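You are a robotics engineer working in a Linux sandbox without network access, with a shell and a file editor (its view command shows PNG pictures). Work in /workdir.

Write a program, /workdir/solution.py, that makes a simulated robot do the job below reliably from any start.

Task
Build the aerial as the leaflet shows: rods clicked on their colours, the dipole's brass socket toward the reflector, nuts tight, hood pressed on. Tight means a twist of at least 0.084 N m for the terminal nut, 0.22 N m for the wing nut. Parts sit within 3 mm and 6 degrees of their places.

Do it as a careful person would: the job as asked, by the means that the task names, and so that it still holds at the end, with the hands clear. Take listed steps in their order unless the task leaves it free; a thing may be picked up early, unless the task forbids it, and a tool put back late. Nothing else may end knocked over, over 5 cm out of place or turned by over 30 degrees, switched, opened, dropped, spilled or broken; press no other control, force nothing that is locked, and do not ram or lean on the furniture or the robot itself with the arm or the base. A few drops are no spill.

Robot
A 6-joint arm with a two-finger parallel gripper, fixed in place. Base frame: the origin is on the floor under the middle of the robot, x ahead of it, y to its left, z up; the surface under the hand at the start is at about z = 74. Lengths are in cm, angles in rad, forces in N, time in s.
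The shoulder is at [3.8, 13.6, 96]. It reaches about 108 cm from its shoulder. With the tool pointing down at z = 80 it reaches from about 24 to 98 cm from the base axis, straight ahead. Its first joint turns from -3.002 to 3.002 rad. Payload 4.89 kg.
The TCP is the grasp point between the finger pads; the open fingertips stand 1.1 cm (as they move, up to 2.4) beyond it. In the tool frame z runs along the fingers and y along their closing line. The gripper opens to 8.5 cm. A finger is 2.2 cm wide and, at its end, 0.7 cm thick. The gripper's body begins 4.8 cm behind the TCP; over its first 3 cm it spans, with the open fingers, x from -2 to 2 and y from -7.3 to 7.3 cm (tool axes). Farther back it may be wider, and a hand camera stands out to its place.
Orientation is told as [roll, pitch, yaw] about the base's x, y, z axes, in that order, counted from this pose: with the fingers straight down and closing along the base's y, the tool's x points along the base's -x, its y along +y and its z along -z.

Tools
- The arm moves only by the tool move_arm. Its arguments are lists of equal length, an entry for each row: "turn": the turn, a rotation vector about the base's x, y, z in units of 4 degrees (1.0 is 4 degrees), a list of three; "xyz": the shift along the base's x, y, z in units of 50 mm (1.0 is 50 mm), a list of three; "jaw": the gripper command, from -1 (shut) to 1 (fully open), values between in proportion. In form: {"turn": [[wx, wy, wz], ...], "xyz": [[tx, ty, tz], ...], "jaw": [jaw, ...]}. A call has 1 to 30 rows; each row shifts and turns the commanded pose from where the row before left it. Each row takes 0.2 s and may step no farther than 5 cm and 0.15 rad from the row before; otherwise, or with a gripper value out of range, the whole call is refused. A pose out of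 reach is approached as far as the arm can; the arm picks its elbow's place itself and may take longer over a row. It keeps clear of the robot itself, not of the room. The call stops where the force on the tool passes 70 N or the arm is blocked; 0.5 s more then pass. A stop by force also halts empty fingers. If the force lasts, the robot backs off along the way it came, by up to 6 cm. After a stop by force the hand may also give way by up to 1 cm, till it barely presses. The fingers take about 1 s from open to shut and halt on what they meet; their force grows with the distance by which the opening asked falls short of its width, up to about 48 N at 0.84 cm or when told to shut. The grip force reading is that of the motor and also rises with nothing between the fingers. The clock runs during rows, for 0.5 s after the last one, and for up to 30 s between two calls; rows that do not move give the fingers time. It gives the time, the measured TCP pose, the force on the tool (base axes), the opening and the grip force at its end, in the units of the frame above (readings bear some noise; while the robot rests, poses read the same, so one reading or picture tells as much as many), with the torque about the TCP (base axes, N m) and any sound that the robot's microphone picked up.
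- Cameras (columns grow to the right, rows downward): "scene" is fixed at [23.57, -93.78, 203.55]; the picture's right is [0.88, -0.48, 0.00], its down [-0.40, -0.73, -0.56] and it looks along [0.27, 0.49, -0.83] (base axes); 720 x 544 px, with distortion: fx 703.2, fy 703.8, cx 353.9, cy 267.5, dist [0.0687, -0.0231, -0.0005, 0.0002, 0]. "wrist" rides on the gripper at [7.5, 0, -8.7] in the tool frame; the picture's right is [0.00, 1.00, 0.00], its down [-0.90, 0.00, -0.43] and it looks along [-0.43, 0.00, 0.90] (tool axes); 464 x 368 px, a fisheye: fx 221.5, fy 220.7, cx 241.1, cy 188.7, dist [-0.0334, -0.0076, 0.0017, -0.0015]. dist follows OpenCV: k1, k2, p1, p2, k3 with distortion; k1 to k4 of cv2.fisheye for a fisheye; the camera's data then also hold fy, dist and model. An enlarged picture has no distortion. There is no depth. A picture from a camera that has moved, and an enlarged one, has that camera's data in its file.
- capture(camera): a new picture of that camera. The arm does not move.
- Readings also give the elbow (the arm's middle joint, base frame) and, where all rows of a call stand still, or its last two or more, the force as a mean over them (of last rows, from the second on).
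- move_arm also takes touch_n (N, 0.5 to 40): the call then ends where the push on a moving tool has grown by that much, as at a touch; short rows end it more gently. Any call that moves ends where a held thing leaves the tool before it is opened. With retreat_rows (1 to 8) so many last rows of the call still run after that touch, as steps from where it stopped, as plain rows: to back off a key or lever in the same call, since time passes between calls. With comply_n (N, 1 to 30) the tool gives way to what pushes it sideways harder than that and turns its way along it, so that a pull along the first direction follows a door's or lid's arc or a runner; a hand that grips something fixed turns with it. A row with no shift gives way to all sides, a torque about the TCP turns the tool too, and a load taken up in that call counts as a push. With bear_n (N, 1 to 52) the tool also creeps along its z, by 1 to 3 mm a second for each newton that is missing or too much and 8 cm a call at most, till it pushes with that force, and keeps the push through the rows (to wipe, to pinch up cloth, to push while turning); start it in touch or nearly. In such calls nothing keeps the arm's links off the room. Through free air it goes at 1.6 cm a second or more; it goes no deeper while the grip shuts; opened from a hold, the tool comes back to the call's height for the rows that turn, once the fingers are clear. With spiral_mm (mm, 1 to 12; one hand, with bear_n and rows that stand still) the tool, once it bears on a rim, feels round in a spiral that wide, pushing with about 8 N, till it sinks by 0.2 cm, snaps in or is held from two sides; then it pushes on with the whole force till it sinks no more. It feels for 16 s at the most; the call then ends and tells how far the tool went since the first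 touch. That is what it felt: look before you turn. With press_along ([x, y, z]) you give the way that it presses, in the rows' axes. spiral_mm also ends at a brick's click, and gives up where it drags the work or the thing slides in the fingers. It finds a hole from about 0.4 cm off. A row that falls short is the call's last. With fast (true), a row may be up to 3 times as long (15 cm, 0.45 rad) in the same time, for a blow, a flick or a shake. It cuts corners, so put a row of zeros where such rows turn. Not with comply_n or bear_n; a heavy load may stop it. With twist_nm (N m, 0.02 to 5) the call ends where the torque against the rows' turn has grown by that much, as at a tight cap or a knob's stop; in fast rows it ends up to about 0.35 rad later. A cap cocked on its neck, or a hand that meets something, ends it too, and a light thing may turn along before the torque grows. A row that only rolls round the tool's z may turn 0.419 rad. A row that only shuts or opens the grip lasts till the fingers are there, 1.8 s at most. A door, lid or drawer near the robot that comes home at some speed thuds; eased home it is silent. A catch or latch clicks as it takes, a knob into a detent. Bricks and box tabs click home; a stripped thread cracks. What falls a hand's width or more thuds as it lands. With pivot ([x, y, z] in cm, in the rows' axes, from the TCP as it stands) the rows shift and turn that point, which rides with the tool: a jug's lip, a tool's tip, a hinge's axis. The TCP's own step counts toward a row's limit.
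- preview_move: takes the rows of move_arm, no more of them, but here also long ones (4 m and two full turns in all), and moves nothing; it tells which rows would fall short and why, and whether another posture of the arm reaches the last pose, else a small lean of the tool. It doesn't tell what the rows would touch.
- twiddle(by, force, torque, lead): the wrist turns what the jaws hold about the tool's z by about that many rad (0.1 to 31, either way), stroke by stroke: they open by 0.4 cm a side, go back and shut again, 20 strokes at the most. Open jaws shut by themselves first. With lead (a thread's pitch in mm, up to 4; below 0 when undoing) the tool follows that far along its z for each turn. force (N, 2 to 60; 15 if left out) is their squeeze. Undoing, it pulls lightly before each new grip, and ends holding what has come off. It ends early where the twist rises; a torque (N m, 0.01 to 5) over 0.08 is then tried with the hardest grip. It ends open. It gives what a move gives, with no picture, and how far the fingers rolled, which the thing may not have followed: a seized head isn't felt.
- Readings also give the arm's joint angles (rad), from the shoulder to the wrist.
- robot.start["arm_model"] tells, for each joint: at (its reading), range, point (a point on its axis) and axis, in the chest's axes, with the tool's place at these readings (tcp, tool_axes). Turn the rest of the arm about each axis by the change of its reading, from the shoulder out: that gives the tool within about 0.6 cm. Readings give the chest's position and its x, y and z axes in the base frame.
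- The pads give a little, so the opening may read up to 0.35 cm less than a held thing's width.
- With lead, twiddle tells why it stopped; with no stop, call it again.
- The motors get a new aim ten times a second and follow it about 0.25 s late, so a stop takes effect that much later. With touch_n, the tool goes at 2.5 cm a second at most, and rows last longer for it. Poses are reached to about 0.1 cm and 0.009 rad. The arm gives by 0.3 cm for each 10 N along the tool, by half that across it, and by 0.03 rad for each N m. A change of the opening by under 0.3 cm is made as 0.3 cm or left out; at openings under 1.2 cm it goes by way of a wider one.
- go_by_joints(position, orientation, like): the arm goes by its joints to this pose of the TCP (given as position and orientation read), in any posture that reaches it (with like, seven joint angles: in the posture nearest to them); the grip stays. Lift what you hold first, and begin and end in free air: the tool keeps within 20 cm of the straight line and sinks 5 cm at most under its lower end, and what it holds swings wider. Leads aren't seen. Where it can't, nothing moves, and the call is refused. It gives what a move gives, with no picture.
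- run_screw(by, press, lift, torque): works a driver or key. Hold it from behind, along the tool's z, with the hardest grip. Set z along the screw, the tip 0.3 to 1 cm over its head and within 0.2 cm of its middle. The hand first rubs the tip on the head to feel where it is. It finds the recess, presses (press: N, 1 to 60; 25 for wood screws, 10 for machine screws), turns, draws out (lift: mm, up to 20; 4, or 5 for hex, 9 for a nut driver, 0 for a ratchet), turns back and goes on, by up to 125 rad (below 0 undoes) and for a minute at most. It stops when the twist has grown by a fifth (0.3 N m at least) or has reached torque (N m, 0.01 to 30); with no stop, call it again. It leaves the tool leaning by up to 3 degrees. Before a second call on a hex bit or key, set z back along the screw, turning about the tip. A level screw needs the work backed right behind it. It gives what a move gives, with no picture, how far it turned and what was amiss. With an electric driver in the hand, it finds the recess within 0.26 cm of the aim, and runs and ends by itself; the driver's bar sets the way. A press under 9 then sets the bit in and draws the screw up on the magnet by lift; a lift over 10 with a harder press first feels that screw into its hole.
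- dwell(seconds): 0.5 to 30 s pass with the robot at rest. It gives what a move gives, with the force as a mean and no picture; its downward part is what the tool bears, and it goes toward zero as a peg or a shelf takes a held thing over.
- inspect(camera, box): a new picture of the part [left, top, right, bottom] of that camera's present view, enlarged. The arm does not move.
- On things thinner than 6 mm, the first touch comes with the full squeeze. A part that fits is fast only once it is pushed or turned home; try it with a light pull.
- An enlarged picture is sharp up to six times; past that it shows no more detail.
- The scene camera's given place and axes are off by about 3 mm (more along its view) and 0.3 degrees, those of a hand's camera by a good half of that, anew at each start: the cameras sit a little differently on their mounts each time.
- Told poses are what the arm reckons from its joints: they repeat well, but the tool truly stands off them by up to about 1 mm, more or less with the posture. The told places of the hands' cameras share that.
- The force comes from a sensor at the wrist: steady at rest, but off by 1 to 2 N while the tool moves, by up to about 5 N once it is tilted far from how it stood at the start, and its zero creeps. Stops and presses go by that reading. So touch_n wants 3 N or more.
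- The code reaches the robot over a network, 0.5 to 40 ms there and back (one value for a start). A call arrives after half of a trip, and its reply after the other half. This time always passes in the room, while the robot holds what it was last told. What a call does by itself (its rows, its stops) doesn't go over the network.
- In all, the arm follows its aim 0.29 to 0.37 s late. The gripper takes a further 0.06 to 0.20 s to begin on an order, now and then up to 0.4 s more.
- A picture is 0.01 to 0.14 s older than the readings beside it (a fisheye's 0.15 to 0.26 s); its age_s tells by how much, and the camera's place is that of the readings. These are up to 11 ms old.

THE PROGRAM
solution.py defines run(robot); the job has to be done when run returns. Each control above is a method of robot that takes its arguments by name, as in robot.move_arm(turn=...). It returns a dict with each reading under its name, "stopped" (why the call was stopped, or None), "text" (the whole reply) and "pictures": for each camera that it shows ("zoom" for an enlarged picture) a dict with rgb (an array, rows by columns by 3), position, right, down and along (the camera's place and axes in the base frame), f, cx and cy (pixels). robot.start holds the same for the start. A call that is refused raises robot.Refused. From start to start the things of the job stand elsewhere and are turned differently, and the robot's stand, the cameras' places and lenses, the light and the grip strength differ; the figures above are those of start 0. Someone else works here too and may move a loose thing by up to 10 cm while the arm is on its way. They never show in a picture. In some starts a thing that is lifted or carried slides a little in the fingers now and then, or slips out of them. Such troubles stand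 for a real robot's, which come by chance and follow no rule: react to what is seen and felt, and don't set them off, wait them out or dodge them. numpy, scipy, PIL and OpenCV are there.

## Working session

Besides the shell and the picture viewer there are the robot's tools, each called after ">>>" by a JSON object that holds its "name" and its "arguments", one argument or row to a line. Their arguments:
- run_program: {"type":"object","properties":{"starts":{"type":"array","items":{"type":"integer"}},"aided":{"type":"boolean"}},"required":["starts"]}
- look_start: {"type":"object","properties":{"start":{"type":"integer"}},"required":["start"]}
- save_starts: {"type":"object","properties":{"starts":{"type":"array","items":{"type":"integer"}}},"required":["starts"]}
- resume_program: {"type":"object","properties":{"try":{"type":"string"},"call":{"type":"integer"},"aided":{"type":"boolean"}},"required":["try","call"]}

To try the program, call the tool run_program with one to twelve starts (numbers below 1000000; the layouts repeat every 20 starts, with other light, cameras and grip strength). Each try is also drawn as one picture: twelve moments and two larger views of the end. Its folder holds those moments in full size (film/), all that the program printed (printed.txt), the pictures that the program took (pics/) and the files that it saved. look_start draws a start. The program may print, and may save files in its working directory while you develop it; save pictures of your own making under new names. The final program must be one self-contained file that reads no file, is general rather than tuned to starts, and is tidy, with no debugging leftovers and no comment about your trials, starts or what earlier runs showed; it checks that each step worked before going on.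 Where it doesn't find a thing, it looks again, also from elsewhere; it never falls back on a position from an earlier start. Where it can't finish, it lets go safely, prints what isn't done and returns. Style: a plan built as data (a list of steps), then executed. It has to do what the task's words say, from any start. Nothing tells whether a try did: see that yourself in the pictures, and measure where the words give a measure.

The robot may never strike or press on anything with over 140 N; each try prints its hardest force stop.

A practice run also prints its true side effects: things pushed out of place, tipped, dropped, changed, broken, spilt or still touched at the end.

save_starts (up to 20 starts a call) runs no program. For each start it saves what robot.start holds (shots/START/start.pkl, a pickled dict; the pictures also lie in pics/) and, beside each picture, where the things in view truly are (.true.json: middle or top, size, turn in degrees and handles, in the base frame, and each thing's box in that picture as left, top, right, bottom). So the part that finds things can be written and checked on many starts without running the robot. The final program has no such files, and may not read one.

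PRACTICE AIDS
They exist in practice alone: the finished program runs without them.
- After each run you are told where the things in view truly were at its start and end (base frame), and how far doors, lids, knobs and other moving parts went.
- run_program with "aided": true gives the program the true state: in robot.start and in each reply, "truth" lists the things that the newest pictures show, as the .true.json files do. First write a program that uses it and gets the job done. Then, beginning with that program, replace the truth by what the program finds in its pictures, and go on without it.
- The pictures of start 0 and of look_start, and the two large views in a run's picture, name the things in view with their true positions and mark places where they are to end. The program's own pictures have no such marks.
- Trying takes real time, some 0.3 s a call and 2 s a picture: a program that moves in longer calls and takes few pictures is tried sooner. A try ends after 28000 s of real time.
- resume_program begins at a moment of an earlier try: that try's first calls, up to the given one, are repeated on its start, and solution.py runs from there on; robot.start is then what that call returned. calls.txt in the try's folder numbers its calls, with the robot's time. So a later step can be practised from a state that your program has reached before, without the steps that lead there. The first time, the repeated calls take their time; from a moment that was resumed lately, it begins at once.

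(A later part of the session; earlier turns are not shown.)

```bash
cd /workdir && cat src/50_pictures.py src/55_fitting.py
```

```text
# ---------------------------------------------------------------- pictures

# Each material: how much its colour scatters, then its colours from deep shade to full light.
PALETTE = {
    "bench": (0.1, (18, 34, 27), (40, 67, 57), (54, 87, 75), (69, 104, 91), (108, 146, 130)),
    "red": (0.3, (20, 3, 2), (58, 7, 6), (140, 29, 23), (163, 42, 38), (183, 80, 75)),
    "orange": (0.35, (31, 9, 2), (73, 30, 5), (164, 84, 22), (191, 99, 33), (198, 125, 67)),
    "yellow": (0.4, (26, 20, 1), (70, 60, 3), (160, 146, 16), (190, 173, 34), (203, 189, 80)),
    "green": (0.25, (2, 15, 3), (6, 48, 11), (25, 103, 37), (44, 126, 56), (76, 148, 85)),
    "blue": (0.28, (1, 3, 10), (4, 16, 46), (23, 58, 124), (40, 77, 150), (72, 104, 166)),
    "navy": (0.16, (2, 6, 12), (9, 20, 33), (23, 41, 61), (36, 56, 81), (56, 75, 98)),
    "black": (0.1, (2, 3, 3), (5, 7, 6), (16, 18, 18), (44, 48, 46), (105, 113, 107)),
    "brass": (0.42, (9, 8, 0), (31, 32, 3), (95, 71, 7), (200, 173, 47), (255, 225, 69)),
    "wood": (0.16, (26, 21, 9), (69, 56, 31), (125, 105, 66), (155, 133, 87), (190, 160, 107)),
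    "grey": (0.16, (17, 23, 21), (35, 42, 40), (101, 110, 109), (132, 141, 140), (178, 186, 184)),
    "metal": (0.26, (15, 24, 23), (60, 73, 71), (122, 134, 129), (214, 225, 218), (238, 251, 246)),
    "paper": (0.16, (16, 25, 28), (66, 70, 62), (146, 155, 141), (175, 181, 164), (203, 208, 192)),
    "circuit": (0.22, (6, 29, 12), (18, 68, 34), (30, 92, 49), (52, 114, 70), (67, 135, 86)),
    "core": (0.5, (2, 3, 1), (6, 7, 4), (42, 22, 15), (123, 63, 32), (195, 113, 58)),
}
MATERIALS = list(PALETTE)
VIVID = ["brass", "circuit", *ROD_LENGTHS]  # these can be told from the floor and the walls, too
SHADE_RANKS = (0.0, 0.12, 0.5, 0.88, 1.0)
BENCH_GREEN = np.array([55, 88, 76])
LEVELS = 56


def colour_bins(rgb):
    """The cell of each colour in a cube that is finer toward black."""
    cells = np.minimum(np.sqrt(np.maximum(rgb, 0) / 290) * LEVELS, LEVELS - 1).astype(np.int32)
    return (cells[..., 0] * LEVELS + cells[..., 1]) * LEVELS + cells[..., 2]


def colour_density(scatter, *shades, n=100000):
    """How likely a material is to show each cell of the colour cube."""
    dice = np.random.default_rng(0)
    light = dice.random(n)
    roots = np.array([np.interp(light, SHADE_RANKS, channel) for channel in np.sqrt(shades).T]).T
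    blur = scatter * np.exp(0.4 * dice.normal(size=(n, 1))) * (dice.normal(size=(n, 3)) + 1.5 * dice.normal(size=(n, 1)))
    counts = np.bincount(colour_bins(np.maximum(roots + blur, 0) ** 2), minlength=LEVELS ** 3)
    return gaussian_filter(counts.reshape((LEVELS,) * 3) / n, 0.5).ravel()


@functools.cache
def densities():
    return np.array([colour_density(*PALETTE[name]) for name in MATERIALS], np.float32)


@functools.cache
def stray_density():
    """How likely a colour is for something that has not been accounted for."""
    return 0.25 * densities().mean(0) + 0.05 / LEVELS ** 3


@functools.cache
def hand_shape(opening):
    """The part of the hand that the wrist camera sees, in the tool's frame."""
    tip, y = fingertip(opening), opening / 2
    spans = [(1.2, y - 0.06, y + 0.85, tip - 3.9, tip + 0.1), (0.9, y + 0.6, y + 1.45, tip - 3.9, tip - 0.5),
             (1.6, y - 0.2, y + 3.3, tip - 6, tip - 3.7), (2.1, 0, 7.5, -10, -4.0)]
    return Shape([box("black", both(x), (s * y0, s * y1), (z0, z1)) for x, y0, y1, z0, z1 in spans for s in both(1)], spacing=9)


def camera_of(picture):
    return pose(picture["position"], np.c_[picture["right"], picture["down"], picture["along"]])


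class View:
    """An enlarged picture of the wrist camera. Colours are weighed at half its size, edges are sought in full."""

    def __init__(self, picture, tool, opening):
        self.picture, self.tool, self.opening = picture, tool, opening
        self.rgb, self.f, self.centre = picture["rgb"], picture["f"], np.array([picture["cx"], picture["cy"]])
        self.told = inv(tool) @ camera_of(picture)
        self.small = cv2.resize(self.rgb, None, fx=0.5, fy=0.5, interpolation=cv2.INTER_AREA)
        self.adjust(pose(), np.ones(3))

    def adjust(self, correction, gains):
        """Applies the correction of the camera's mount and the white balance."""
        self.camera = self.tool @ correction @ self.told
        glare = self.small.min(-1, keepdims=True) > 230
        self.eye, self.bins = self.camera[:3, 3], colour_bins(np.where(glare, PALETTE["metal"][-1], self.small * gains))
        self.smooth = cv2.GaussianBlur(np.sqrt(self.rgb * gains / 255 + 0.02).astype(np.float32), (0, 0), 0.9)
        self.layers = {}

    def project(self, points):
        """Pixels and depths of points."""
        local = carry(inv(self.camera), points)
        return local[..., :2] / np.maximum(local[..., 2:], 1.0) * self.f + self.centre, local[..., 2]

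    def cells(self, pixels):
        """Flat places of pixels in the half-size picture, and whether they are in it."""
        rows, columns = self.bins.shape
        u, v = np.floor((pixels[..., 0] + 0.5) / 2).astype(int), np.floor((pixels[..., 1] + 0.5) / 2).astype(int)
        inside = (u >= 0) & (u < columns) & (v >= 0) & (v < rows)
        return np.where(inside, v * columns + u, 0), inside

    def grid(self):
        v, u = 2.0 * np.indices(self.bins.shape) + 0.5
        return np.stack([(u - self.centre[0]) / self.f, (v - self.centre[1]) / self.f, np.ones_like(u)], -1)

    def floor(self, height=0.0):
        """Where each half-size pixel meets a level at this height above the bench."""
        rays = self.grid @ self.camera[:3, :3].T
        return self.eye + rays * (BENCH_Z + height - self.eye[2]) / np.minimum(rays[..., 2:], -0.05)

    def layer(self, shape, T):
        """Windows of the half-size picture with the depth at which each solid of a shape is seen, and its material."""
        key = id(shape), T.tobytes()
        if key not in self.layers:
            local, windows = inv(T) @ self.camera, []
            for i, corners in enumerate(shape.corners):
                pixels, depth = self.project(carry(T, corners))
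                low, high = np.clip([pixels.min(0) / 2, pixels.max(0) / 2 + 2], 0, self.bins.shape[::-1]).astype(int)
                if (high > low).all() and depth.max() > 1:
                    window = np.s_[low[1]:high[1], low[0]:high[0]]
                    rays = self.grid[window]
                    enter, leave = shape.spans(local[:3, 3], rays.reshape(-1, 3) @ local[:3, :3].T, slice(i, i + 1))
                    seen = np.where((leave > enter) & (enter > 0), enter, np.inf).reshape(rays.shape[:2])
                    windows.append((window, seen, MATERIALS.index(shape.solids[i].colour)))
            self.layers[key] = windows
        return self.layers[key]

    def expect(self, things):
        """Depth and material that the hand and the known things lead one to expect at each half-size pixel."""
        depth, material = np.full(self.bins.shape, np.inf, np.float32), np.zeros(self.bins.shape, int)
        for shape, T in [(hand_shape(round(self.opening, 1)), self.tool)] + [(t.shape, t.pose) for t in things]:
            for window, seen, index in self.layer(shape, T):
                material[window][seen < depth[window]] = index
                depth[window] = np.minimum(depth[window], seen)
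        return depth, material


class Evidence:
    """How much each pixel of a view speaks for each material of a shape (-1 to 1), given the known things."""

    def __init__(self, view, shape, known):
        self.view, self.shape = view, shape
        depth, material = view.expect(known)
        self.depth = cv2.erode(depth, np.ones((3, 3))).ravel()
        kernel = np.ones((5, 5))
        near = [cv2.erode(material.astype(np.uint8), kernel), cv2.dilate(material.astype(np.uint8), kernel), material]
        expected = np.max([densities()[m, view.bins] for m in near], 0) + stray_density()[view.bins]
        self.colours = sorted({s.colour for s in shape.solids}, key=[s.colour for s in shape.solids].index)
        likely = np.array([densities()[MATERIALS.index(c), view.bins] for c in self.colours])
        telling = np.isfinite(depth) | np.isin(self.colours, VIVID)[:, None, None]
        self.maps = ((likely - expected) / (likely + expected) * telling).reshape(len(self.colours), -1)
        self.colour_of = np.array([self.colours.index(s.colour) for s in shape.solids])[shape.skin_solid]
        self.shiny = np.array([s.colour == "metal" for s in shape.solids])[shape.skin_solid]

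    def weigh(self, poses, some=slice(None)):
        """For each pose, the area that speaks for it less that against it, and the whole area seen."""
        shape, view = self.shape, self.view
        result = np.zeros((2, len(poses)))
        pixels, depth = view.project(at(poses, shape.middle))
        reach = 1.4 * shape.radius * view.f / np.maximum(depth, 1)[:, None]
        near = ((pixels > -reach) & (pixels < len(view.rgb) + reach)).all(-1)
        if near.any():
            poses = poses[near]
            areas = shape.shown[:, some][np.argmax((at(inv(poses), view.eye) - shape.middle) @ DIRECTIONS.T, -1)]
            local = carry((inv(view.camera) @ poses).astype(np.float32), shape.skin[some, :3].astype(np.float32))
            cells, inside = view.cells(local[..., :2] / np.maximum(local[..., 2:], 1) * view.f + view.centre.astype(np.float32))
            areas = areas * (inside & (local[..., 2] < self.depth[cells] + 0.3))
            if self.shiny.any():
                upward = poses[:, 2, :3] @ shape.skin[some, 3:6].T
                areas = areas * np.where(self.shiny[some], np.clip(2.5 * upward - 0.2, 0, 1), 1)
            result[:, near] = (areas * self.maps[self.colour_of[some], cells]).sum(-1), areas.sum(-1)
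        return result

    def spots(self):
        """Rows of the camera's place, a place on the bench that shows the main material, and the area that it stands for."""
        strong = cv2.blur(self.maps[0].reshape(self.view.bins.shape), (3, 3)) > 0.3
        places, eye = self.view.floor(1.5)[strong], self.view.eye
        return np.c_[eye + 0 * places, places, np.square(places - eye).sum(-1) * (2 / self.view.f) ** 2]
# ---------------------------------------------------------------- finding a thing's pose

WOODEN = ("board", "long batten", "short batten")
FLAT = ("jig", "leaflet", *WOODEN)
STEADY = ("dipole", "hood", "balun", "reflector")

# A wing nut on its side may roll on its hub by this much, till a wing meets the bench.
WING_ROLL = 0.29


def rests_of(kind):
    """The axes with which a kind of thing can lie on the bench; upright comes first."""
    rolled = rot(np.array(both(WING_ROLL))[:, None] * Z) @ X
    ways = {"hood": [X / 2, Y / 2], "dipole": [Y / 2, Y / 1.2], "wing nut": [X / 2, X / 1.5, *rolled / 2]}
    sides = np.pi * np.array(ways.get(kind, [Y / 2]))
    return rot([0 * X] if kind in FLAT else [0 * X, *sides, *-sides, np.pi * Y])


def laid(shape, middles, axes, lifts=0.0):
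    """Poses with these axes whose middles lie over these places, and whose lowest points are at the lifts."""
    places = middles - axes @ shape.middle
    places[..., 2] = BENCH_Z + np.asarray(lifts) - (axes[..., 2, :] @ shape.hull.T).min(-1)
    return pose(places, axes)


def lowest(shape, poses):
    return (poses[..., 2, :3] @ shape.hull.T).min(-1) + poses[..., 2, 3] - BENCH_Z


class Search:
    """Breeds poses of a thing till they explain the colours in some views."""

    def __init__(self, thing, views, known, dice):
        self.kind, self.shape, self.dice = thing.kind, thing.shape, dice
        self.evidence = [Evidence(view, self.shape, known) for view in views]
        self.area = self.shape.shown.sum(1).max()

    def weigh(self, poses, samples=None):
        count = len(self.shape.skin)
        some = slice(None) if samples is None or samples >= count else self.dice.permutation(count)[:samples]
        scale = count / min(samples or count, count)
        return sum(e.weigh(poses, some) for e in self.evidence) * scale / self.area

    def score(self, poses, samples=None):
        """The evidence for each pose, less what is unlikely in it: lying high or askew, or turned as this thing seldom is."""
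        support, seen = self.weigh(poses, samples)
        askew = np.sqrt(np.maximum(1 - np.abs(poses[:, 2, :3]).max(-1) ** 2, 0))
        overturned = (self.kind in STEADY) * (poses[:, 2, 2] < 0.5)
        averted = (self.kind == "leaflet") * (np.sum(poses[:, :2, 1] * poses[:, :2, 3], -1) < 0)
        rolled = (self.kind == "reflector") * np.abs(poses[:, 2, 0] * poses[:, 2, 2])
        doubt = 0.03 * lowest(self.shape, poses) + 0.12 * (np.minimum(askew, 0.3) + overturned) + 0.3 * rolled + averted
        surplus = support - seen * doubt - 0.2
        return np.where(surplus > 0, surplus, surplus / (seen + 0.2))

    def quality(self, T):
        """The share of what is seen of the thing that speaks for this pose, and how much is seen."""
        support, seen = self.weigh(T[None])[:, 0]
        return support / max(seen, 0.25), seen

    def seeds(self, allowed, count):
        """Poses that put some point of the thing where its colour shows; most lie flat on the bench."""
        shape, dice, loose = self.shape, self.dice, self.kind not in FLAT
        eyes, places, areas = np.split(np.concatenate([e.spots() for e in self.evidence]), [3, 6], axis=1)
        areas = areas[:, 0] * allowed(places)
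        if not areas.any():
            return np.zeros((0, 4, 4))
        crowd = np.unique(np.round(places[:, :2] / 3), axis=0, return_inverse=True)[1].ravel()
        odds = areas / np.sqrt(np.bincount(crowd, areas)[crowd] + 1e-9)
        chosen = dice.choice(len(places), count, p=odds / odds.sum())
        pitches = loose * dice.normal(0, 0.4, (count, 1)) * (dice.random((count, 1)) < 0.25)
        axes = rot(dice.uniform(-np.pi, np.pi, (count, 1)) * Z) @ rot(pitches * X) @ dice.choice(rests_of(self.kind), count)
        poses = laid(shape, np.zeros((count, 3)), axes, loose * dice.choice([0, 0, 0, 0, 3, 6], count))
        main = shape.skin[self.evidence[0].colour_of == 0, :3]
        anchors = at(poses, shape.middle) + 0.7 * (axes @ (dice.choice(main, count) - shape.middle)[..., None])[..., 0] + 0.3 * Z
        eyes, rays = eyes[chosen], (places - eyes)[chosen]
        return shifted(poses, eyes + rays * (anchors - eyes)[:, 2:] / rays[:, 2:] - anchors)

    def offspring(self, poses, stride):
        n, shape, dice = len(poses), self.shape, self.dice
        sizes = stride * np.exp(dice.uniform(-2.2, 0, (n, 1)))
        halves = (shape.high - shape.low) / 2
        axes, lifts = poses[:, :3, :3], lowest(shape, poses)
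        steps = axes @ (sizes * dice.normal(size=(n, 3)) * np.sqrt(halves / halves.mean()))[..., None]
        middles = at(poses, shape.middle) + steps[..., 0]
        axes = rot(sizes * dice.normal(size=(n, 1)) / shape.radius * Z) @ axes
        leap = dice.random(n)
        if self.kind in FLAT:
            return laid(shape, middles, rot(np.pi * (leap < 0.1)[:, None] * Z) @ axes)
        levers = np.sqrt(np.square(halves).sum() - np.square(halves))
        axes = axes @ rot(1.5 * sizes * dice.normal(size=(n, 3)) / levers * (dice.random((n, 3)) < 0.3))
        flips = np.eye(3)[dice.choice(3, n, p=halves / halves.sum())] * dice.integers(1, 4, (n, 1)) * np.pi / 2
        axes = axes @ rot(flips * (leap < 0.12)[:, None])
        nearest = np.eye(3)[np.abs(axes[:, 2]).argmax(-1)] * np.sign(axes[:, 2])
        axes = rot(swing_onto((axes @ nearest[..., None])[..., 0], Z) * (leap > 0.85)[:, None]) @ axes
        tops = np.where(lifts > 2.5, 11, 3)
        lifts = lifts + 1.5 * sizes[:, 0] * dice.normal(size=n) * (dice.random(n) < 0.35)
        return laid(shape, middles, axes, np.clip(lifts, 0, tops) * (dice.random(n) > 0.1))

    def distinct(self, poses, scores, count, apart):
        """The best poses that differ from each other."""
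        order = np.argsort(-scores)[:400]
        marks = carry(poses[order], self.shape.middle + np.diag(np.maximum(self.shape.high - self.shape.low, 3) / 2))
        keep, free = [], np.ones(len(order), bool)
        while free.any() and len(keep) < count:
            keep.append(free.argmax())
            free &= np.linalg.norm(marks - marks[keep[-1]], axis=-1).max(-1) > apart
        return poses[order[keep]]

    def run(self, allowed, guesses=(), count=8000):
        """The best pose, or None where nothing of the thing's colour shows."""
        poses = np.concatenate([self.seeds(allowed, count), np.reshape(guesses, (-1, 4, 4))])
        if not len(poses):
            return None
        poses = np.concatenate([self.distinct(poses, self.score(poses, 120), 40, 1.2), np.reshape(guesses, (-1, 4, 4))])
        size = 0.5 + 0.1 * self.shape.radius
        for keep, stride, samples in [(20, 1.5, 150)] * 3 + [(10, 1.0, 250)] * 4 + [(4, 0.6, 500)] * 4 + [(1, 0.3, 900)] * 3:
            brood = np.repeat(poses, 120000 // samples // len(poses), 0)
            poses = np.concatenate([poses, self.offspring(brood, stride * size)])
            poses = self.distinct(poses, self.score(poses, samples) - 9 * ~allowed(at(poses, self.shape.middle)), keep, 1.2)
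        return poses[0]


def contour(shape, T, view, depth):
    """The edges of a shape that a view shows: places, unit normals in the picture, and weights."""
    eye = at(inv(T), view.eye)
    core, tangent, first, second, rounding = np.split(shape.edges, [3, 6, 9, 12], axis=1)
    sight = unit(eye - core)
    facing = np.c_[np.sum(first * sight, -1), np.sum(second * sight, -1)]
    bulge, across = unit(first + second), unit(np.cross(tangent, sight))
    across *= np.where(np.sum(across * bulge, -1) < 0, -1, 1)[:, None]
    crease = (facing > 0.08).all(-1)
    places = core + rounding * np.where(crease[:, None], bulge, across)
    lit = (np.c_[first @ T[2, :3], second @ T[2, :3]] > 0.4) & (facing > 0)
    mirror = np.array([s.colour == "metal" and not s.round for s in shape.solids])[shape.edge_solid]
    weights = np.where(mirror, np.where(lit.any(-1), 1.0, 0.15), np.where(crease, 0.25, 1.0))
    weights = np.where(shape.edge_solid < 0, 1.0, weights) * (facing.max(-1) >= 0)
    weights *= np.linalg.norm(np.cross(tangent, sight), axis=-1) * ~shape.hides(places, eye, shape.edge_solid)
    places = carry(T, places)
    pixels, distance = view.project(places)
    cells, inside = view.cells(pixels)
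    weights *= inside & (distance < depth[cells] + 0.4)
    along = unit(view.project(places + 0.01 * tangent @ T[:3, :3].T)[0] - pixels)
    keep = weights > 0.05
    return places[keep], (along[:, ::-1] * [1, -1])[keep], weights[keep]


def common_shift(strength, normals, weights, reach):
    """The shift of all edge samples together that puts most of them on edges, as an offset along each normal."""
    shifts = np.array(list(itertools.product(np.linspace(-reach, reach, 21), repeat=2)))
    shifts = shifts[np.linalg.norm(shifts, axis=1) <= reach]
    widened = maximum_filter1d(strength, 2 * int(reach / 16) + 1, axis=1)
    cells = np.round(normals @ shifts.T).astype(int) + strength.shape[1] // 2
    votes = weights @ np.take_along_axis(widened, cells, 1) * (1 - 0.3 * np.square(shifts / reach).sum(-1))
    return normals @ shifts[votes.argmax()]


def edge_offsets(view, pixels, normals, weights, reach):
    """How far along each normal the matching edge lies, in pixels, and how far that may be trusted (0 to 1)."""
    steps = np.arange(-np.ceil(reach) - 4, np.ceil(reach) + 5)
    lines = pixels[:, None] + steps[:, None] * normals[:, None]
    profile = sum(cv2.remap(view.smooth, (lines + side * (normals[:, ::-1] * [1, -1])[:, None]).astype(np.float32), None,
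                            cv2.INTER_LINEAR, borderMode=cv2.BORDER_REPLICATE) for side in (-2, 0, 2)) / 3
    slope = np.linalg.norm(profile[:, 2:] - profile[:, :-2], axis=-1)
    left, middle, right = slope[:, :-2], slope[:, 1:-1], slope[:, 2:]
    clarity = middle ** 2 / (middle ** 2 + 0.04 ** 2)
    strength = clarity * middle ** 0.3
    apart = (steps[2:-2] - common_shift(strength, normals, weights, reach)[:, None]) / max(0.6 * reach, 2.0)
    peaks = (middle >= left) & (middle >= right)
    best = (np.arange(len(pixels)), np.argmax(strength * peaks * np.exp(-np.square(apart)), -1))
    between = (right - left)[best] / np.maximum(2 * (2 * middle - left - right)[best], 1e-6)
    return steps[2:-2][best[1]] + np.clip(between, -0.5, 0.5), (clarity * peaks / (1 + np.square(2 * apart)))[best]


def nudged(T, step, centre):
    return shifted(turned(T, step[3:], centre), step[:3])


def edge_equations(shape, T, view, depth, reach):
    """Weighted rows that tie a small shift and turn of the pose, about its middle, to the edges seen (in cm)."""
    places, normals, weights = contour(shape, T, view, depth)
    if len(places) < 4:
        return np.zeros((0, 3)), np.zeros((0, 3)), np.zeros(0), np.zeros(0), np.zeros(2)
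    pixels, distance = view.project(places)
    scale = view.f / np.median(distance)
    offsets, clarity = edge_offsets(view, pixels, normals, weights, max(reach * scale, 1.0))
    planes = np.c_[normals, -np.sum(normals * (pixels - view.centre), -1) / view.f] @ view.camera[:3, :3].T
    planes *= (view.f / distance / scale)[:, None]
    trust = weights * clarity
    return places, planes, offsets / scale, trust * min(scale / 30, 1.5) ** 2, np.array([trust.sum(), weights.sum()])


def fit_edges(shape, T, views, known, freedom, reach=0.35, axes=np.eye(3)):
    """Refines a pose by the edges in some views; freedom gives how far it may shift (cm) and turn (rad) on each of the axes.

    Returns the pose and the share of its edges that were found.
    """
    depths = [cv2.erode(view.expect(known)[0], np.ones((3, 3))).ravel() for view in views]
    springs = np.kron(np.eye(2), axes) * 0.03 / freedom
    stiffness, moved = springs @ springs.T, np.zeros(6)
    for span in np.geomspace(reach, 0.05, 8):
        centre = at(T, shape.middle)
        *columns, tallies = zip(*(edge_equations(shape, T, view, depth, span) for view, depth in zip(views, depths)))
        places, planes, offsets, trust = map(np.concatenate, columns)
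        rows = np.c_[planes, np.cross(places - centre, planes)]
        step = np.linalg.solve(rows.T * trust @ rows + stiffness, rows.T * trust @ offsets - stiffness @ moved)
        T, moved = nudged(T, step, centre), moved + step
    found, shown = sum(tallies) + np.array([0, 1e-6])
    return T, found / shown


def fit_mount(jig, views, known, gains):
    """The correction of the camera's mount with which views of the jig from several sides agree; refines the jig's pose."""
    stiffness = np.diag((0.25 / np.array([2, 2, 0.015, 0.0005, 0.0005, 0.1, 0.2, 0.2, 0.2, 0.004, 0.004, 0.004])) ** 2)
    correction, moved = pose(), np.zeros(12)
    jig.pose = laid(jig.shape, jig.middle(), rot(swing_onto(jig.pose[:3, 2], Z)) @ jig.pose[:3, :3])
    depths = [cv2.erode(view.expect(known)[0], np.ones((3, 3))).ravel() for view in views]
    for span in np.geomspace(1.2, 0.05, 10):
        centre, normal, right = jig.middle(), stiffness.copy(), -stiffness @ moved
        for view, depth in zip(views, depths):
            places, planes, offsets, trust, _ = edge_equations(jig.shape, jig.pose, view, depth, span)
            axes = view.tool[:3, :3]
            rows = np.c_[planes, np.cross(places - centre, planes), -planes @ axes, -np.cross(places - view.eye, planes) @ axes]
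            normal, right = normal + rows.T * trust @ rows, right + rows.T * trust @ offsets
        step = np.linalg.solve(normal, right)
        jig.pose, moved = nudged(jig.pose, step[:6], centre), moved + step
        correction = nudged(correction, step[6:], at(correction, views[0].told[:3, 3]))
        for view in views:
            view.adjust(correction, gains)
    return correction


def reds_at(view, places):
    """The red channel of a view at a grid of places."""
    return cv2.remap(view.rgb, view.project(places)[0].astype(np.float32), None, cv2.INTER_LINEAR)[..., 0]


def knurl_lead(T, views):
    """How much rougher the side of a terminal nut looks on its upper half than on its lower."""
    roughness = np.full(2, 1e-3)
    for view in views:
        eye = at(inv(T), view.eye)
        angles = np.arctan2(eye[1], eye[0]) + np.linspace(-0.9, 0.9, 37)
        for half, heights in enumerate((np.linspace(0.15, 0.6, 6), np.linspace(1.0, 1.55, 6))):
            places = np.array([np.c_[0.64 * np.cos(angles), 0.64 * np.sin(angles), np.full(37, z)] for z in heights])
            shades = np.log(reds_at(view, carry(T, places)).mean(0) + 20)
            roughness[half] += np.sort(np.abs(np.diff(shades[::2], 2)))[:-3].mean()
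    return np.log(roughness[1] / roughness[0])


def hollow_lead(T, views):
    """How much more the underside of a hood than its top looks like a bright rim round a dark hollow."""
    square, lead = ring(1, 9, 48) / np.abs(ring(1, 9, 48)).max(-1, keepdims=True), 0.0
    borders = np.array([square * (SHAPES["hood"].high - inset) for inset in (0.06, 0.15, 0.5, 0.7)])
    for view in views:
        for side, height in ((-1, 0), (1, SHAPES["hood"].high[2])):
            shades = np.log(reds_at(view, carry(T, borders + height * Z)) + 10.0)
            facing = side * unit(at(inv(T), view.eye) - height * Z)[2]
            lead -= side * max(facing, 0) * (np.median(shades[:2].max(0) - shades[2:].mean(0)) - 0.25)
    return lead
```

```bash
cd /workdir && cat src/60_eyes.py
```

```text
# ---------------------------------------------------------------- looking

PLAN_AXIS = np.arange(-170.0, 171.0)
PLAN = np.stack([*np.meshgrid(PLAN_AXIS, PLAN_AXIS), np.full((len(PLAN_AXIS),) * 2, BENCH_Z)], -1)


def greenish(rgb):
    shades = np.log(rgb + 4.0)
    over_red, over_blue = shades[..., 1] - shades[..., 0], shades[..., 1] - shades[..., 2]
    return (over_red > 0.2) & (over_red < 0.75) & (over_blue > -0.03) & (over_red + 2 * over_blue > 0.38) & (rgb[..., 1] > 35)


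def green_plan(picture):
    """A picture as a plan of the bench's level: 1 where it shows green, below 0 where it doesn't, 0 outside it."""
    local = carry(inv(camera_of(picture)), PLAN)
    angle = np.arctan2(np.linalg.norm(local[..., :2], axis=-1), local[..., 2])[..., None]
    off = angle if picture.get("model") == "fisheye" else np.tan(np.minimum(angle, 1.0))
    off = off * (1 + np.polyval([*picture.get("dist", (0, 0))[1::-1], 0], off ** 2))
    pixels = np.where(angle < 1.15, unit(local[..., :2]) * off * picture["f"] + [picture["cx"], picture["cy"]], -9)
    green = greenish(cv2.GaussianBlur(picture["rgb"], (0, 0), 1.2)).astype(np.float32)
    return cv2.remap(1.4 * green - 0.4, pixels.astype(np.float32), None, cv2.INTER_LINEAR)


def bench_in(pictures):
    """The bench's pose, with y pointing away from the robot; None if too little of it shows."""
    plans = np.array([green_plan(picture) for picture in pictures])
    plan = np.where(plans.max(0) > 0, plans.max(0), plans.min(0))
    best, found = 0.35, None
    for axes in rot(np.radians(np.arange(-180.0, 0))[:, None] * Z):
        places = PLAN @ axes.T
        askew = cv2.remap(plan, (places[..., :2] - PLAN_AXIS[0]).astype(np.float32), None, cv2.INTER_LINEAR)
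        cover = cv2.blur(askew, tuple(int(n) for n in 2 * BENCH_HALF), borderType=cv2.BORDER_CONSTANT)
        if cover.max() > best:
            best, found = cover.max(), pose(places.reshape(-1, 3)[cover.argmax()], axes)
    if found is not None and inv(found)[1, 3] > 0:
        found = found @ pose(axes=rot(np.pi * Z))
    return found


SIGHTS = unit([(-0.09, 0.45, 1), (-0.58, 0, 1), (-0.09, -0.45, 1)])
AHEAD = unit([(-0.14, 0, 1)])
SURVEY_FLOOR = 102.5
FOUND = 0.2
LEVEL = (0.5, 0.5, 0.005, 0.001, 0.001, 0.05)
FLUSH = (0.5, 0.5, 0.002, 0.001, 0.001, 0.1)
NUDGED = (0.1, 0.1, 0.005, 0.003, 0.003, 0.01)
PINCHED = (0.02, 0.05, 0.002, 0.0005, 0.002, 0.0005)
SIDEWAYS = (0.03, 0.3, 0.001, 0.0001, 0.0001, 0.0001)
SLID = (0.1, 0.05, 0.1, 0.0005, 0.05, 0.0005)
LOOSE = (0.3, 0.3, 0.3, 0.15, 0.15, 0.15)
LEADS = {"nut": knurl_lead, "hood": hollow_lead}


class Eyes:
    """Finds things with the wrist camera and keeps their poses in the room up to date."""

    def __init__(self, robot, arm, room):
        self.robot, self.arm, self.room = robot, arm, room
        self.lens = robot.start["pictures"]["wrist"]
        self.mount = inv(arm.tool) @ camera_of(self.lens)
        self.correction, self.gains = pose(), np.ones(3)
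        self.dice = np.random.default_rng(1)

    def known(self, *skip):
        return [self.room.bench] + self.room.others(*skip)

    def view(self, target, radius):
        """An enlarged picture of what lies within a radius of the target."""
        local = at(inv(self.arm.tool @ self.mount), target)
        angle = np.arctan2(np.hypot(*local[:2]), local[2])
        angle *= 1 + np.polyval([*self.lens["dist"][::-1], 0], angle ** 2)
        half = np.clip(self.lens["f"] * np.arctan(radius / np.linalg.norm(local)), 39, 130)
        middle = np.array([self.lens["cx"], self.lens["cy"]]) + self.lens["f"] * angle * unit(local[:2])
        middle = np.clip(middle, half, np.array(self.lens["rgb"].shape[1::-1]) - half)
        reply = self.robot.inspect(camera="wrist", box=np.r_[middle - half, middle + half].tolist())
        view = View(reply["pictures"]["zoom"], self.arm.tool, self.arm.opening)
        view.adjust(self.correction, self.gains)
        return view

    def stances(self, target, sights, yaws, tilts, distances, banks=(0,)):
        """Sets of tool poses, each set with one orientation, that have the target in these sights; and how awkward each is."""
        outward = target - self.room.linkage.base
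        choices = itertools.product(yaws, np.radians(tilts), np.radians(banks), distances)
        yaw, tilt, bank, distance = np.array(list(choices)).T[..., None]
        azimuth = np.arctan2(outward[1], outward[0])
        axes = rot(azimuth * Z) @ rot(bank * X - tilt * Y) @ rot(yaw * Z) @ TOOL_DOWN
        places = target - (distance[..., None] * sights + self.mount[:3, 3]) @ np.swapaxes(axes, 1, 2)
        costs = 0.1 * np.abs(yaw - yaws[0]) + 0.4 * np.abs(tilt) + 2 * np.abs(bank) + 0.6 * np.log(distance)
        return pose(places, axes[:, None]), costs[:, 0]

    def find_bench(self):
        """Finds the bench in the first pictures, or else with the hand raised and turned; returns the pictures."""
        pictures = list(self.robot.start["pictures"].values())
        for yaw in (0.8, -1.6, 0.8):
            self.room.bench.pose = bench_in(pictures)
            if self.room.bench.pose is not None:
                return pictures
            self.arm.move(pose((*self.arm.aim[:2, 3], 120), rot(yaw * Z) @ self.arm.aim[:3, :3]), rest=2)
            pictures += [self.robot.capture(camera=name)["pictures"][name] for name in ("scene", "wrist")]
        raise Setback("the bench is not to be seen")

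    def look(self, target, radius, tools, costs, floor):
        """A list with the view from the cheapest tool pose that has room and keeps the hand above a floor; empty if none does."""
        balls = hand_balls(FULL_OPENING)
        high = (carry(tools, balls[:, :3])[..., 2] - balls[:, 3]).min(-1) > floor
        costs = np.where(high & (self.room.gap(tools, FULL_OPENING) > 2.5), costs, np.inf)
        if not np.isfinite(costs.min()):
            return []
        self.arm.travel(tools[costs.argmin()])
        return [self.view(target, radius)]

    def overview(self, yaw):
        """Views of the whole bench, taken from above everything on it."""
        targets = [(x, -18, 0) for x in np.linspace(-50, 50, 5)] + [(x, 14, 0) for x in np.linspace(50, -50, 5)]
        targets, views = carry(self.room.bench.pose, targets), []
        first = np.linalg.norm(targets - self.arm.aim[:3, 3], axis=1).argmin()
        self.arm.spread()
        self.arm.travel(self.room.raised(self.arm.aim, SURVEY_FLOOR - BENCH_Z, FULL_OPENING, None))
        for target in np.roll(targets, -first, 0):
            tools, costs = self.stances(target, AHEAD, [yaw, 0.0], range(-20, 50, 10), (42, 48, 56))
            views += self.look(target, 26, tools[:, 0], costs, SURVEY_FLOOR)
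        return views

    def site_views(self):
        """Close views of the jig from either side, which show what lies on it or under the boom."""
        views = []
        self.arm.spread()
        for x, side in ((-5, 1), (10, 1), (25, 1), (25, -1), (10, -1), (-5, -1)):
            target, eye = carry(self.room.things["jig"].pose, [(x, 0, 2), (x, 16 * side, 28)])
            tools, costs = self.stances(target, AHEAD, np.radians([0, 60, -60, 120, -120]), range(-30, 50, 10), (31,), (0, 25, -25))
            costs += np.linalg.norm(at(tools[:, 0], self.mount[:3, 3]) - eye, axis=1) / 5
            views += self.look(target, 9, tools[:, 0], costs, BENCH_Z + 15)
        return views

    def begin(self):
        """Finds the bench, the light and the things; returns the views that show them."""
        pictures = self.find_bench()
        views = self.overview(0.0)
        refined = bench_in(pictures + [view.picture for view in views])
        self.room.bench.pose = self.room.bench.pose if refined is None else refined
        pixels = np.concatenate([view.small[self.room.inland(view.floor()) > 2] for view in views])
        self.gains = BENCH_GREEN / np.median(pixels[greenish(pixels)], 0)
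        self.correct(self.correction, views)
        self.identify(views)
        return views

    def survey(self, of_site):
        """Looks over the aerial's site, or over the whole bench with the camera turned another way."""
        self.identify(self.site_views() if of_site else self.overview(self.dice.uniform(-1.2, 1.2)))

    def search(self, thing, views):
        return Search(thing, views, self.known(thing), self.dice)

    def gone(self, thing, views):
        quality, seen = self.search(thing, views).quality(thing.pose)
        return seen > 0.6 and quality < (0.45 if thing.kind in WOODEN else 0)

    def identify(self, views):
        """Seeks each thing that has no pose yet or is no longer where it was; doubtful finds get a second search."""
        loose = [t for t in self.room.things.values() if not t.built]
        for thing in [t for t in loose if t.pose is not None and self.gone(t, views)]:
            thing.pose = None
        sought = [t for t in loose if t.pose is None]
        for _ in range(2):
            doubtful = []
            for thing in sought:
                search = self.search(thing, views)
                guesses, thing.pose = thing.guesses(), None
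                T = search.run(lambda places: self.room.may_hold(thing, places) & thing.possible(places), guesses)
                quality, seen = (0, 0) if T is None else search.quality(T)
                if quality > FOUND and seen > 0.4:
                    thing.pose = self.aligned(thing, T, views)
                doubtful += [thing] * int(quality < 0.5)
            sought = doubtful
        for thing in [t for t in sought if t.pose is None]:
            thing.missed.clear()

    def aligned(self, thing, T, views):
        """Draws the pose of a flat thing onto its edges. The leaflet's print misleads, so it is tried from several places."""
        if thing.kind == "leaflet":
            fits = [fit_edges(thing.shape, T @ pose(step * Y), views, self.known(thing), LEVEL, 1.5) for step in np.arange(-4.5, 2, 1.5)]
            T = max(fits, key=lambda fit: fit[1])[0]
        return fit_edges(thing.shape, T, views, self.known(thing), LEVEL, 0.8)[0] if thing.kind in FLAT else T

    @staticmethod
    def off_centre(view):
        """How far to the side of the tool's axis a view shows the middle between the fingers."""
        pads = view.tool @ pose([(0, y, fingertip(view.opening)) for y in both(view.opening / 2 + 0.36)])
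        fits = [fit_edges(SHAPES["pad"], T, [view], [], SIDEWAYS, 0.25, view.tool[:3, :3])[0] for T in pads]
        return np.mean((inv(view.tool) @ fits)[:, 1, 3])

    def correct(self, correction, views):
        self.correction = correction
        for view in views:
            view.adjust(correction, self.gains)

    def calibrate(self, earlier):
        """Sees the jig and the fingers from several sides, which tells how the camera sits; then corrects the poses."""
        jig, views, fingers = self.room.things["jig"], [], []
        for yaw, x in ((-1.6, 14.0), (0.0, 2.0), (1.6, 8.0)):
            target = at(jig.pose, (x, 0, BOOM_TOP))
            tools, costs = self.stances(target, SIGHTS, [yaw, 0.7 * yaw, 0.4 * yaw], (0, 15, 30), (19, 24))
            costs[self.room.gap(tools, FULL_OPENING).min(-1) < 2.5] = np.inf
            for tool in tools[costs.argmin()] if np.isfinite(costs.min()) else []:
                self.arm.travel(tool)
                views += [self.view(target, 10), self.view(target, 5)]
            fingers.append(self.view(at(self.arm.tool, fingertip(FULL_OPENING) * Z), FULL_OPENING / 2 + 1.5))
        self.correct(fit_mount(jig, views, self.known(jig), self.gains), fingers)
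        aside = np.clip(np.median([self.off_centre(view) for view in fingers]), -0.15, 0.15)
        self.correct(shifted(self.correction, -aside * Y), earlier + views)
        jig.pose = fit_edges(jig.shape, jig.pose, views, self.known(jig), LEVEL, 0.2)[0]
        for thing in self.room.others(jig):
            freedom = LEVEL if thing.kind in FLAT else LOOSE
            thing.pose = fit_edges(thing.shape, thing.pose, earlier, self.known(thing), freedom, 0.6)[0]

    def viewpoints(self, thing, yaw):
        """Three tool poses from which as much as may be of a thing shows; None if the hand can't get near."""
        target, shape = thing.middle(), thing.shape
        yaws = wrap(yaw + np.radians([0, 45, -45, 90, -90, 135, -135]))
        tools, costs = self.stances(target, SIGHTS, yaws, (0, 15, 30, 45, -25), (21, 26, 33), (0, 25, -25))
        marks = carry(thing.pose, shape.skin[self.dice.permutation(len(shape.skin))[:50], :3]) + 0.2 * Z
        near = [t for t in self.room.others(thing) if t.distance(target[None], 20)[0] < 20]
        best, chosen = np.inf, None
        for i in np.argsort(costs):
            if costs[i] < best and self.room.gap(tools[i], FULL_OPENING).min() > 2.2:
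                hidden = [np.any([t.shape.hides(carry(inv(t.pose), marks), at(inv(t.pose), eye)) for t in near], 0)
                          for eye in at(tools[i], self.mount[:3, 3])]
                best, chosen = min((best, chosen), (costs[i] + 1.5 * np.mean(hidden), i), key=lambda pair: pair[0])
        return None if chosen is None else tools[chosen]

    def follow(self, things, views):
        """Seeks near by those of the things that the views show to have moved."""
        for thing in [t for t in things if not t.built and t.pose is not None and self.gone(t, views)]:
            search, before = self.search(thing, views), thing.middle()
            T = search.run(lambda places: np.linalg.norm(places - before, axis=-1) < 14 + thing.shape.radius)
            thing.pose = self.aligned(thing, T, views) if T is not None and search.quality(T)[0] > FOUND + 0.1 else None

    def study(self, thing, yaw=0.0):
        """Measures a thing's pose from close by; tells whether it was there to be measured."""
        before, wide, close = thing.middle(), [], []
        self.arm.spread()
        tools = self.viewpoints(thing, yaw)
        if tools is None:
            return thing.lose()
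        for tool in tools if gap(self.arm.aim, tools[0])[0] < gap(self.arm.aim, tools[-1])[0] else tools[::-1]:
            self.arm.travel(tool)
            wide.append(self.view(before, max(11, thing.shape.radius + 2)))
            close.append(self.view(before, min(thing.shape.radius + 1.6, 4.8)))
        self.follow([thing] + self.room.others(thing), wide)
        if thing.pose is None or np.linalg.norm(thing.middle() - before) > 1.5:
            return False
        views = close + wide if thing.shape.radius > 4 else close
        search = self.search(thing, views)
        T = search.run(lambda places: np.linalg.norm(places - before, axis=-1) < 3 + 0.3 * thing.shape.radius, [thing.pose], 4000)
        fits = [self.settled(thing, *fit_edges(thing.shape, T, views, self.known(thing), LOOSE), views)]
        fits += self.rivals(thing, T, search, views) if thing.kind in ("reflector", "dipole") else []
        T, edges = max(fits, key=lambda fit: search.quality(fit[0])[0] + fit[1])
        thing.pose = self.right_way_round(thing, T, search, close)
        if search.quality(thing.pose)[0] + edges < 0.55 or edges < 0.25:
            return thing.lose()
        return np.linalg.norm(thing.middle() - before) < 1.5

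    def settled(self, thing, T, edges, views):
        """The pose laid flat on the bench, where that fits the edges about as well and clashes with nothing."""
        upward = T[:3, :3] @ max(rests_of(thing.kind)[:, 2], key=lambda up: up @ T[2, :3])
        swing = swing_onto(upward, Z)
        flat = laid(thing.shape, at(T, thing.shape.middle), rot(swing) @ T[:3, :3])
        flat, share = fit_edges(thing.shape, flat, views, self.known(thing), FLUSH, 0.2 + 1.5 * np.linalg.norm(swing))
        free = self.room.clearance(carry(flat, thing.shape.outline), 0.0, (thing,), bench=False) > -0.1
        return (flat, share) if free and share > 0.85 * edges else (shifted(T, max(-lowest(thing.shape, T), 0) * Z), edges)

    def rivals(self, thing, T, search, views):
        """More fits of a long thing of one colour, which looks much the same tipped over or shifted along its length."""
        shape, known, across = thing.shape, self.known(thing), unit(np.cross(T[:3, 1], Z))
        level = np.c_[across, np.cross(Z, across), Z]
        middles = carry(pose(at(T, shape.middle), level), [(x, y, 0) for x in spread(1.6, 0.1) for y in spread(1.6, 0.15)])
        tipped = [rot(yaw * Z) @ level @ rest for rest in rests_of(thing.kind)[1:-1] for yaw in (0, np.pi)]
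        grids = [laid(shape, middles, np.tile(axes, (len(middles), 1, 1))) for axes in tipped]
        return ([fit_edges(shape, grid[search.score(grid).argmax()], views, known, FLUSH) for grid in grids]
                + [self.settled(thing, *fit_edges(shape, T @ pose(y * Y), views, known, LOOSE), views) for y in both(0.45)])

    def locate(self, thing):
        """Measures a thing's pose, seeking it by turns over the whole bench and round the jig if need be."""
        turns = itertools.cycle((False, True))
        for attempt in range(6):
            if thing.pose is None:
                self.survey(next(turns))
            if thing.pose is not None and self.study(thing, self.dice.uniform(-1.5, 1.5) * (attempt > 1)):
                return
        raise Setback("the %s is not to be found" % thing.name)

    def still_there(self, thing):
        """Whether a picture of what lies before the fingers agrees with a thing's pose."""
        views = [self.view(self.focus(thing, thing.pose), min(thing.shape.radius + 1.5, 5))]
        T, edges = fit_edges(thing.shape, thing.pose, views, self.known(thing), NUDGED, 0.4, views[0].camera[:3, :3])
        quality, seen = self.search(thing, views).quality(T)
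        moved = np.linalg.norm(at(T, thing.shape.middle) - thing.middle())
        return seen < 0.15 or (quality + edges > 0.2 and edges > 0.2 and moved < 0.35)

    def in_hand(self, thing, hold):
        """How a thing sits in the fingers: as supposed but for a small sideways error, unless it has clearly slid."""
        tool, shape, known = self.arm.tool, thing.shape, self.known(thing)
        views = [self.view(self.focus(thing, tool @ hold), min(shape.radius + 1.5, 5))]
        near, share = fit_edges(shape, tool @ hold, views, known, PINCHED, 0.15, tool[:3, :3])
        far, better = max((fit_edges(shape, tool @ hold, views, known, SLID, reach, tool[:3, :3]) for reach in (0.5, 1.2)),
                          key=lambda fit: fit[1])
        return inv(tool) @ (far if better > share + 0.22 else near)

    def focus(self, thing, T):
        """The point of a thing's length that is nearest to the fingers."""
        along = at(inv(T), self.arm.tool[:3, 3])[1]
        return at(T, thing.shape.middle + Y * np.clip(along, *both(max(thing.shape.high[1] - 4, 0))))

    @staticmethod
    def right_way_round(thing, T, search, views):
        """Tells apart the poses of a thing that have almost the same outline."""
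        if thing.kind == "dipole":
            twins = np.array([T, T @ pose(axes=rot(np.pi * Z))])
            return twins[search.weigh(twins)[0].argmax()]
        if thing.kind in LEADS and LEADS[thing.kind](T, views) < 0:
            T = turned(T, np.pi * T[:3, 0], at(T, thing.shape.middle))
        if thing.kind == "nut":
            level = unit(np.cross(Z, T[:3, 2])) if abs(T[2, 2]) < 0.95 else T[:3, 1]
            return pose(T[:3, 3], np.c_[np.cross(level, T[:3, 2]), level, T[:3, 2]])
        return T
```

```bash
cd /workdir && cat > dev/final.sh <<'E'
#!/bin/bash
# builds the clean solution.py, with two blank lines between the sections
cd /workdir; python3 - <<'P'
import glob
open('solution.py','w').write('\n\n\n'.join(open(f).read().strip('\n') for f in sorted(glob.glob('src/*.py')))+'\n')
P
python3 -m py_compile solution.py; wc -l solution.py; awk '{ if (length($0)>m) m=length($0) } END { print "longest line", m }' solution.py; md5sum solution.py
E
chmod +x dev/final.sh; dev/final.sh; python3 -m pyflakes solution.py 2>&1 | head; grep -n "open(\|import os\|pickle\|truth" solution.py; cp -r src tmp/src_ctx12; cp solution.py tmp/clean_v1.py
```

```text
2207 solution.py
longest line 138
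c600f12db27c66fa3584188128fbbf39  solution.py
python3.13: No module named pyflakes
1835:    def to_open(self, thing):
1941:        arm, way = self.arm, self.planner.to_open(thing)
```

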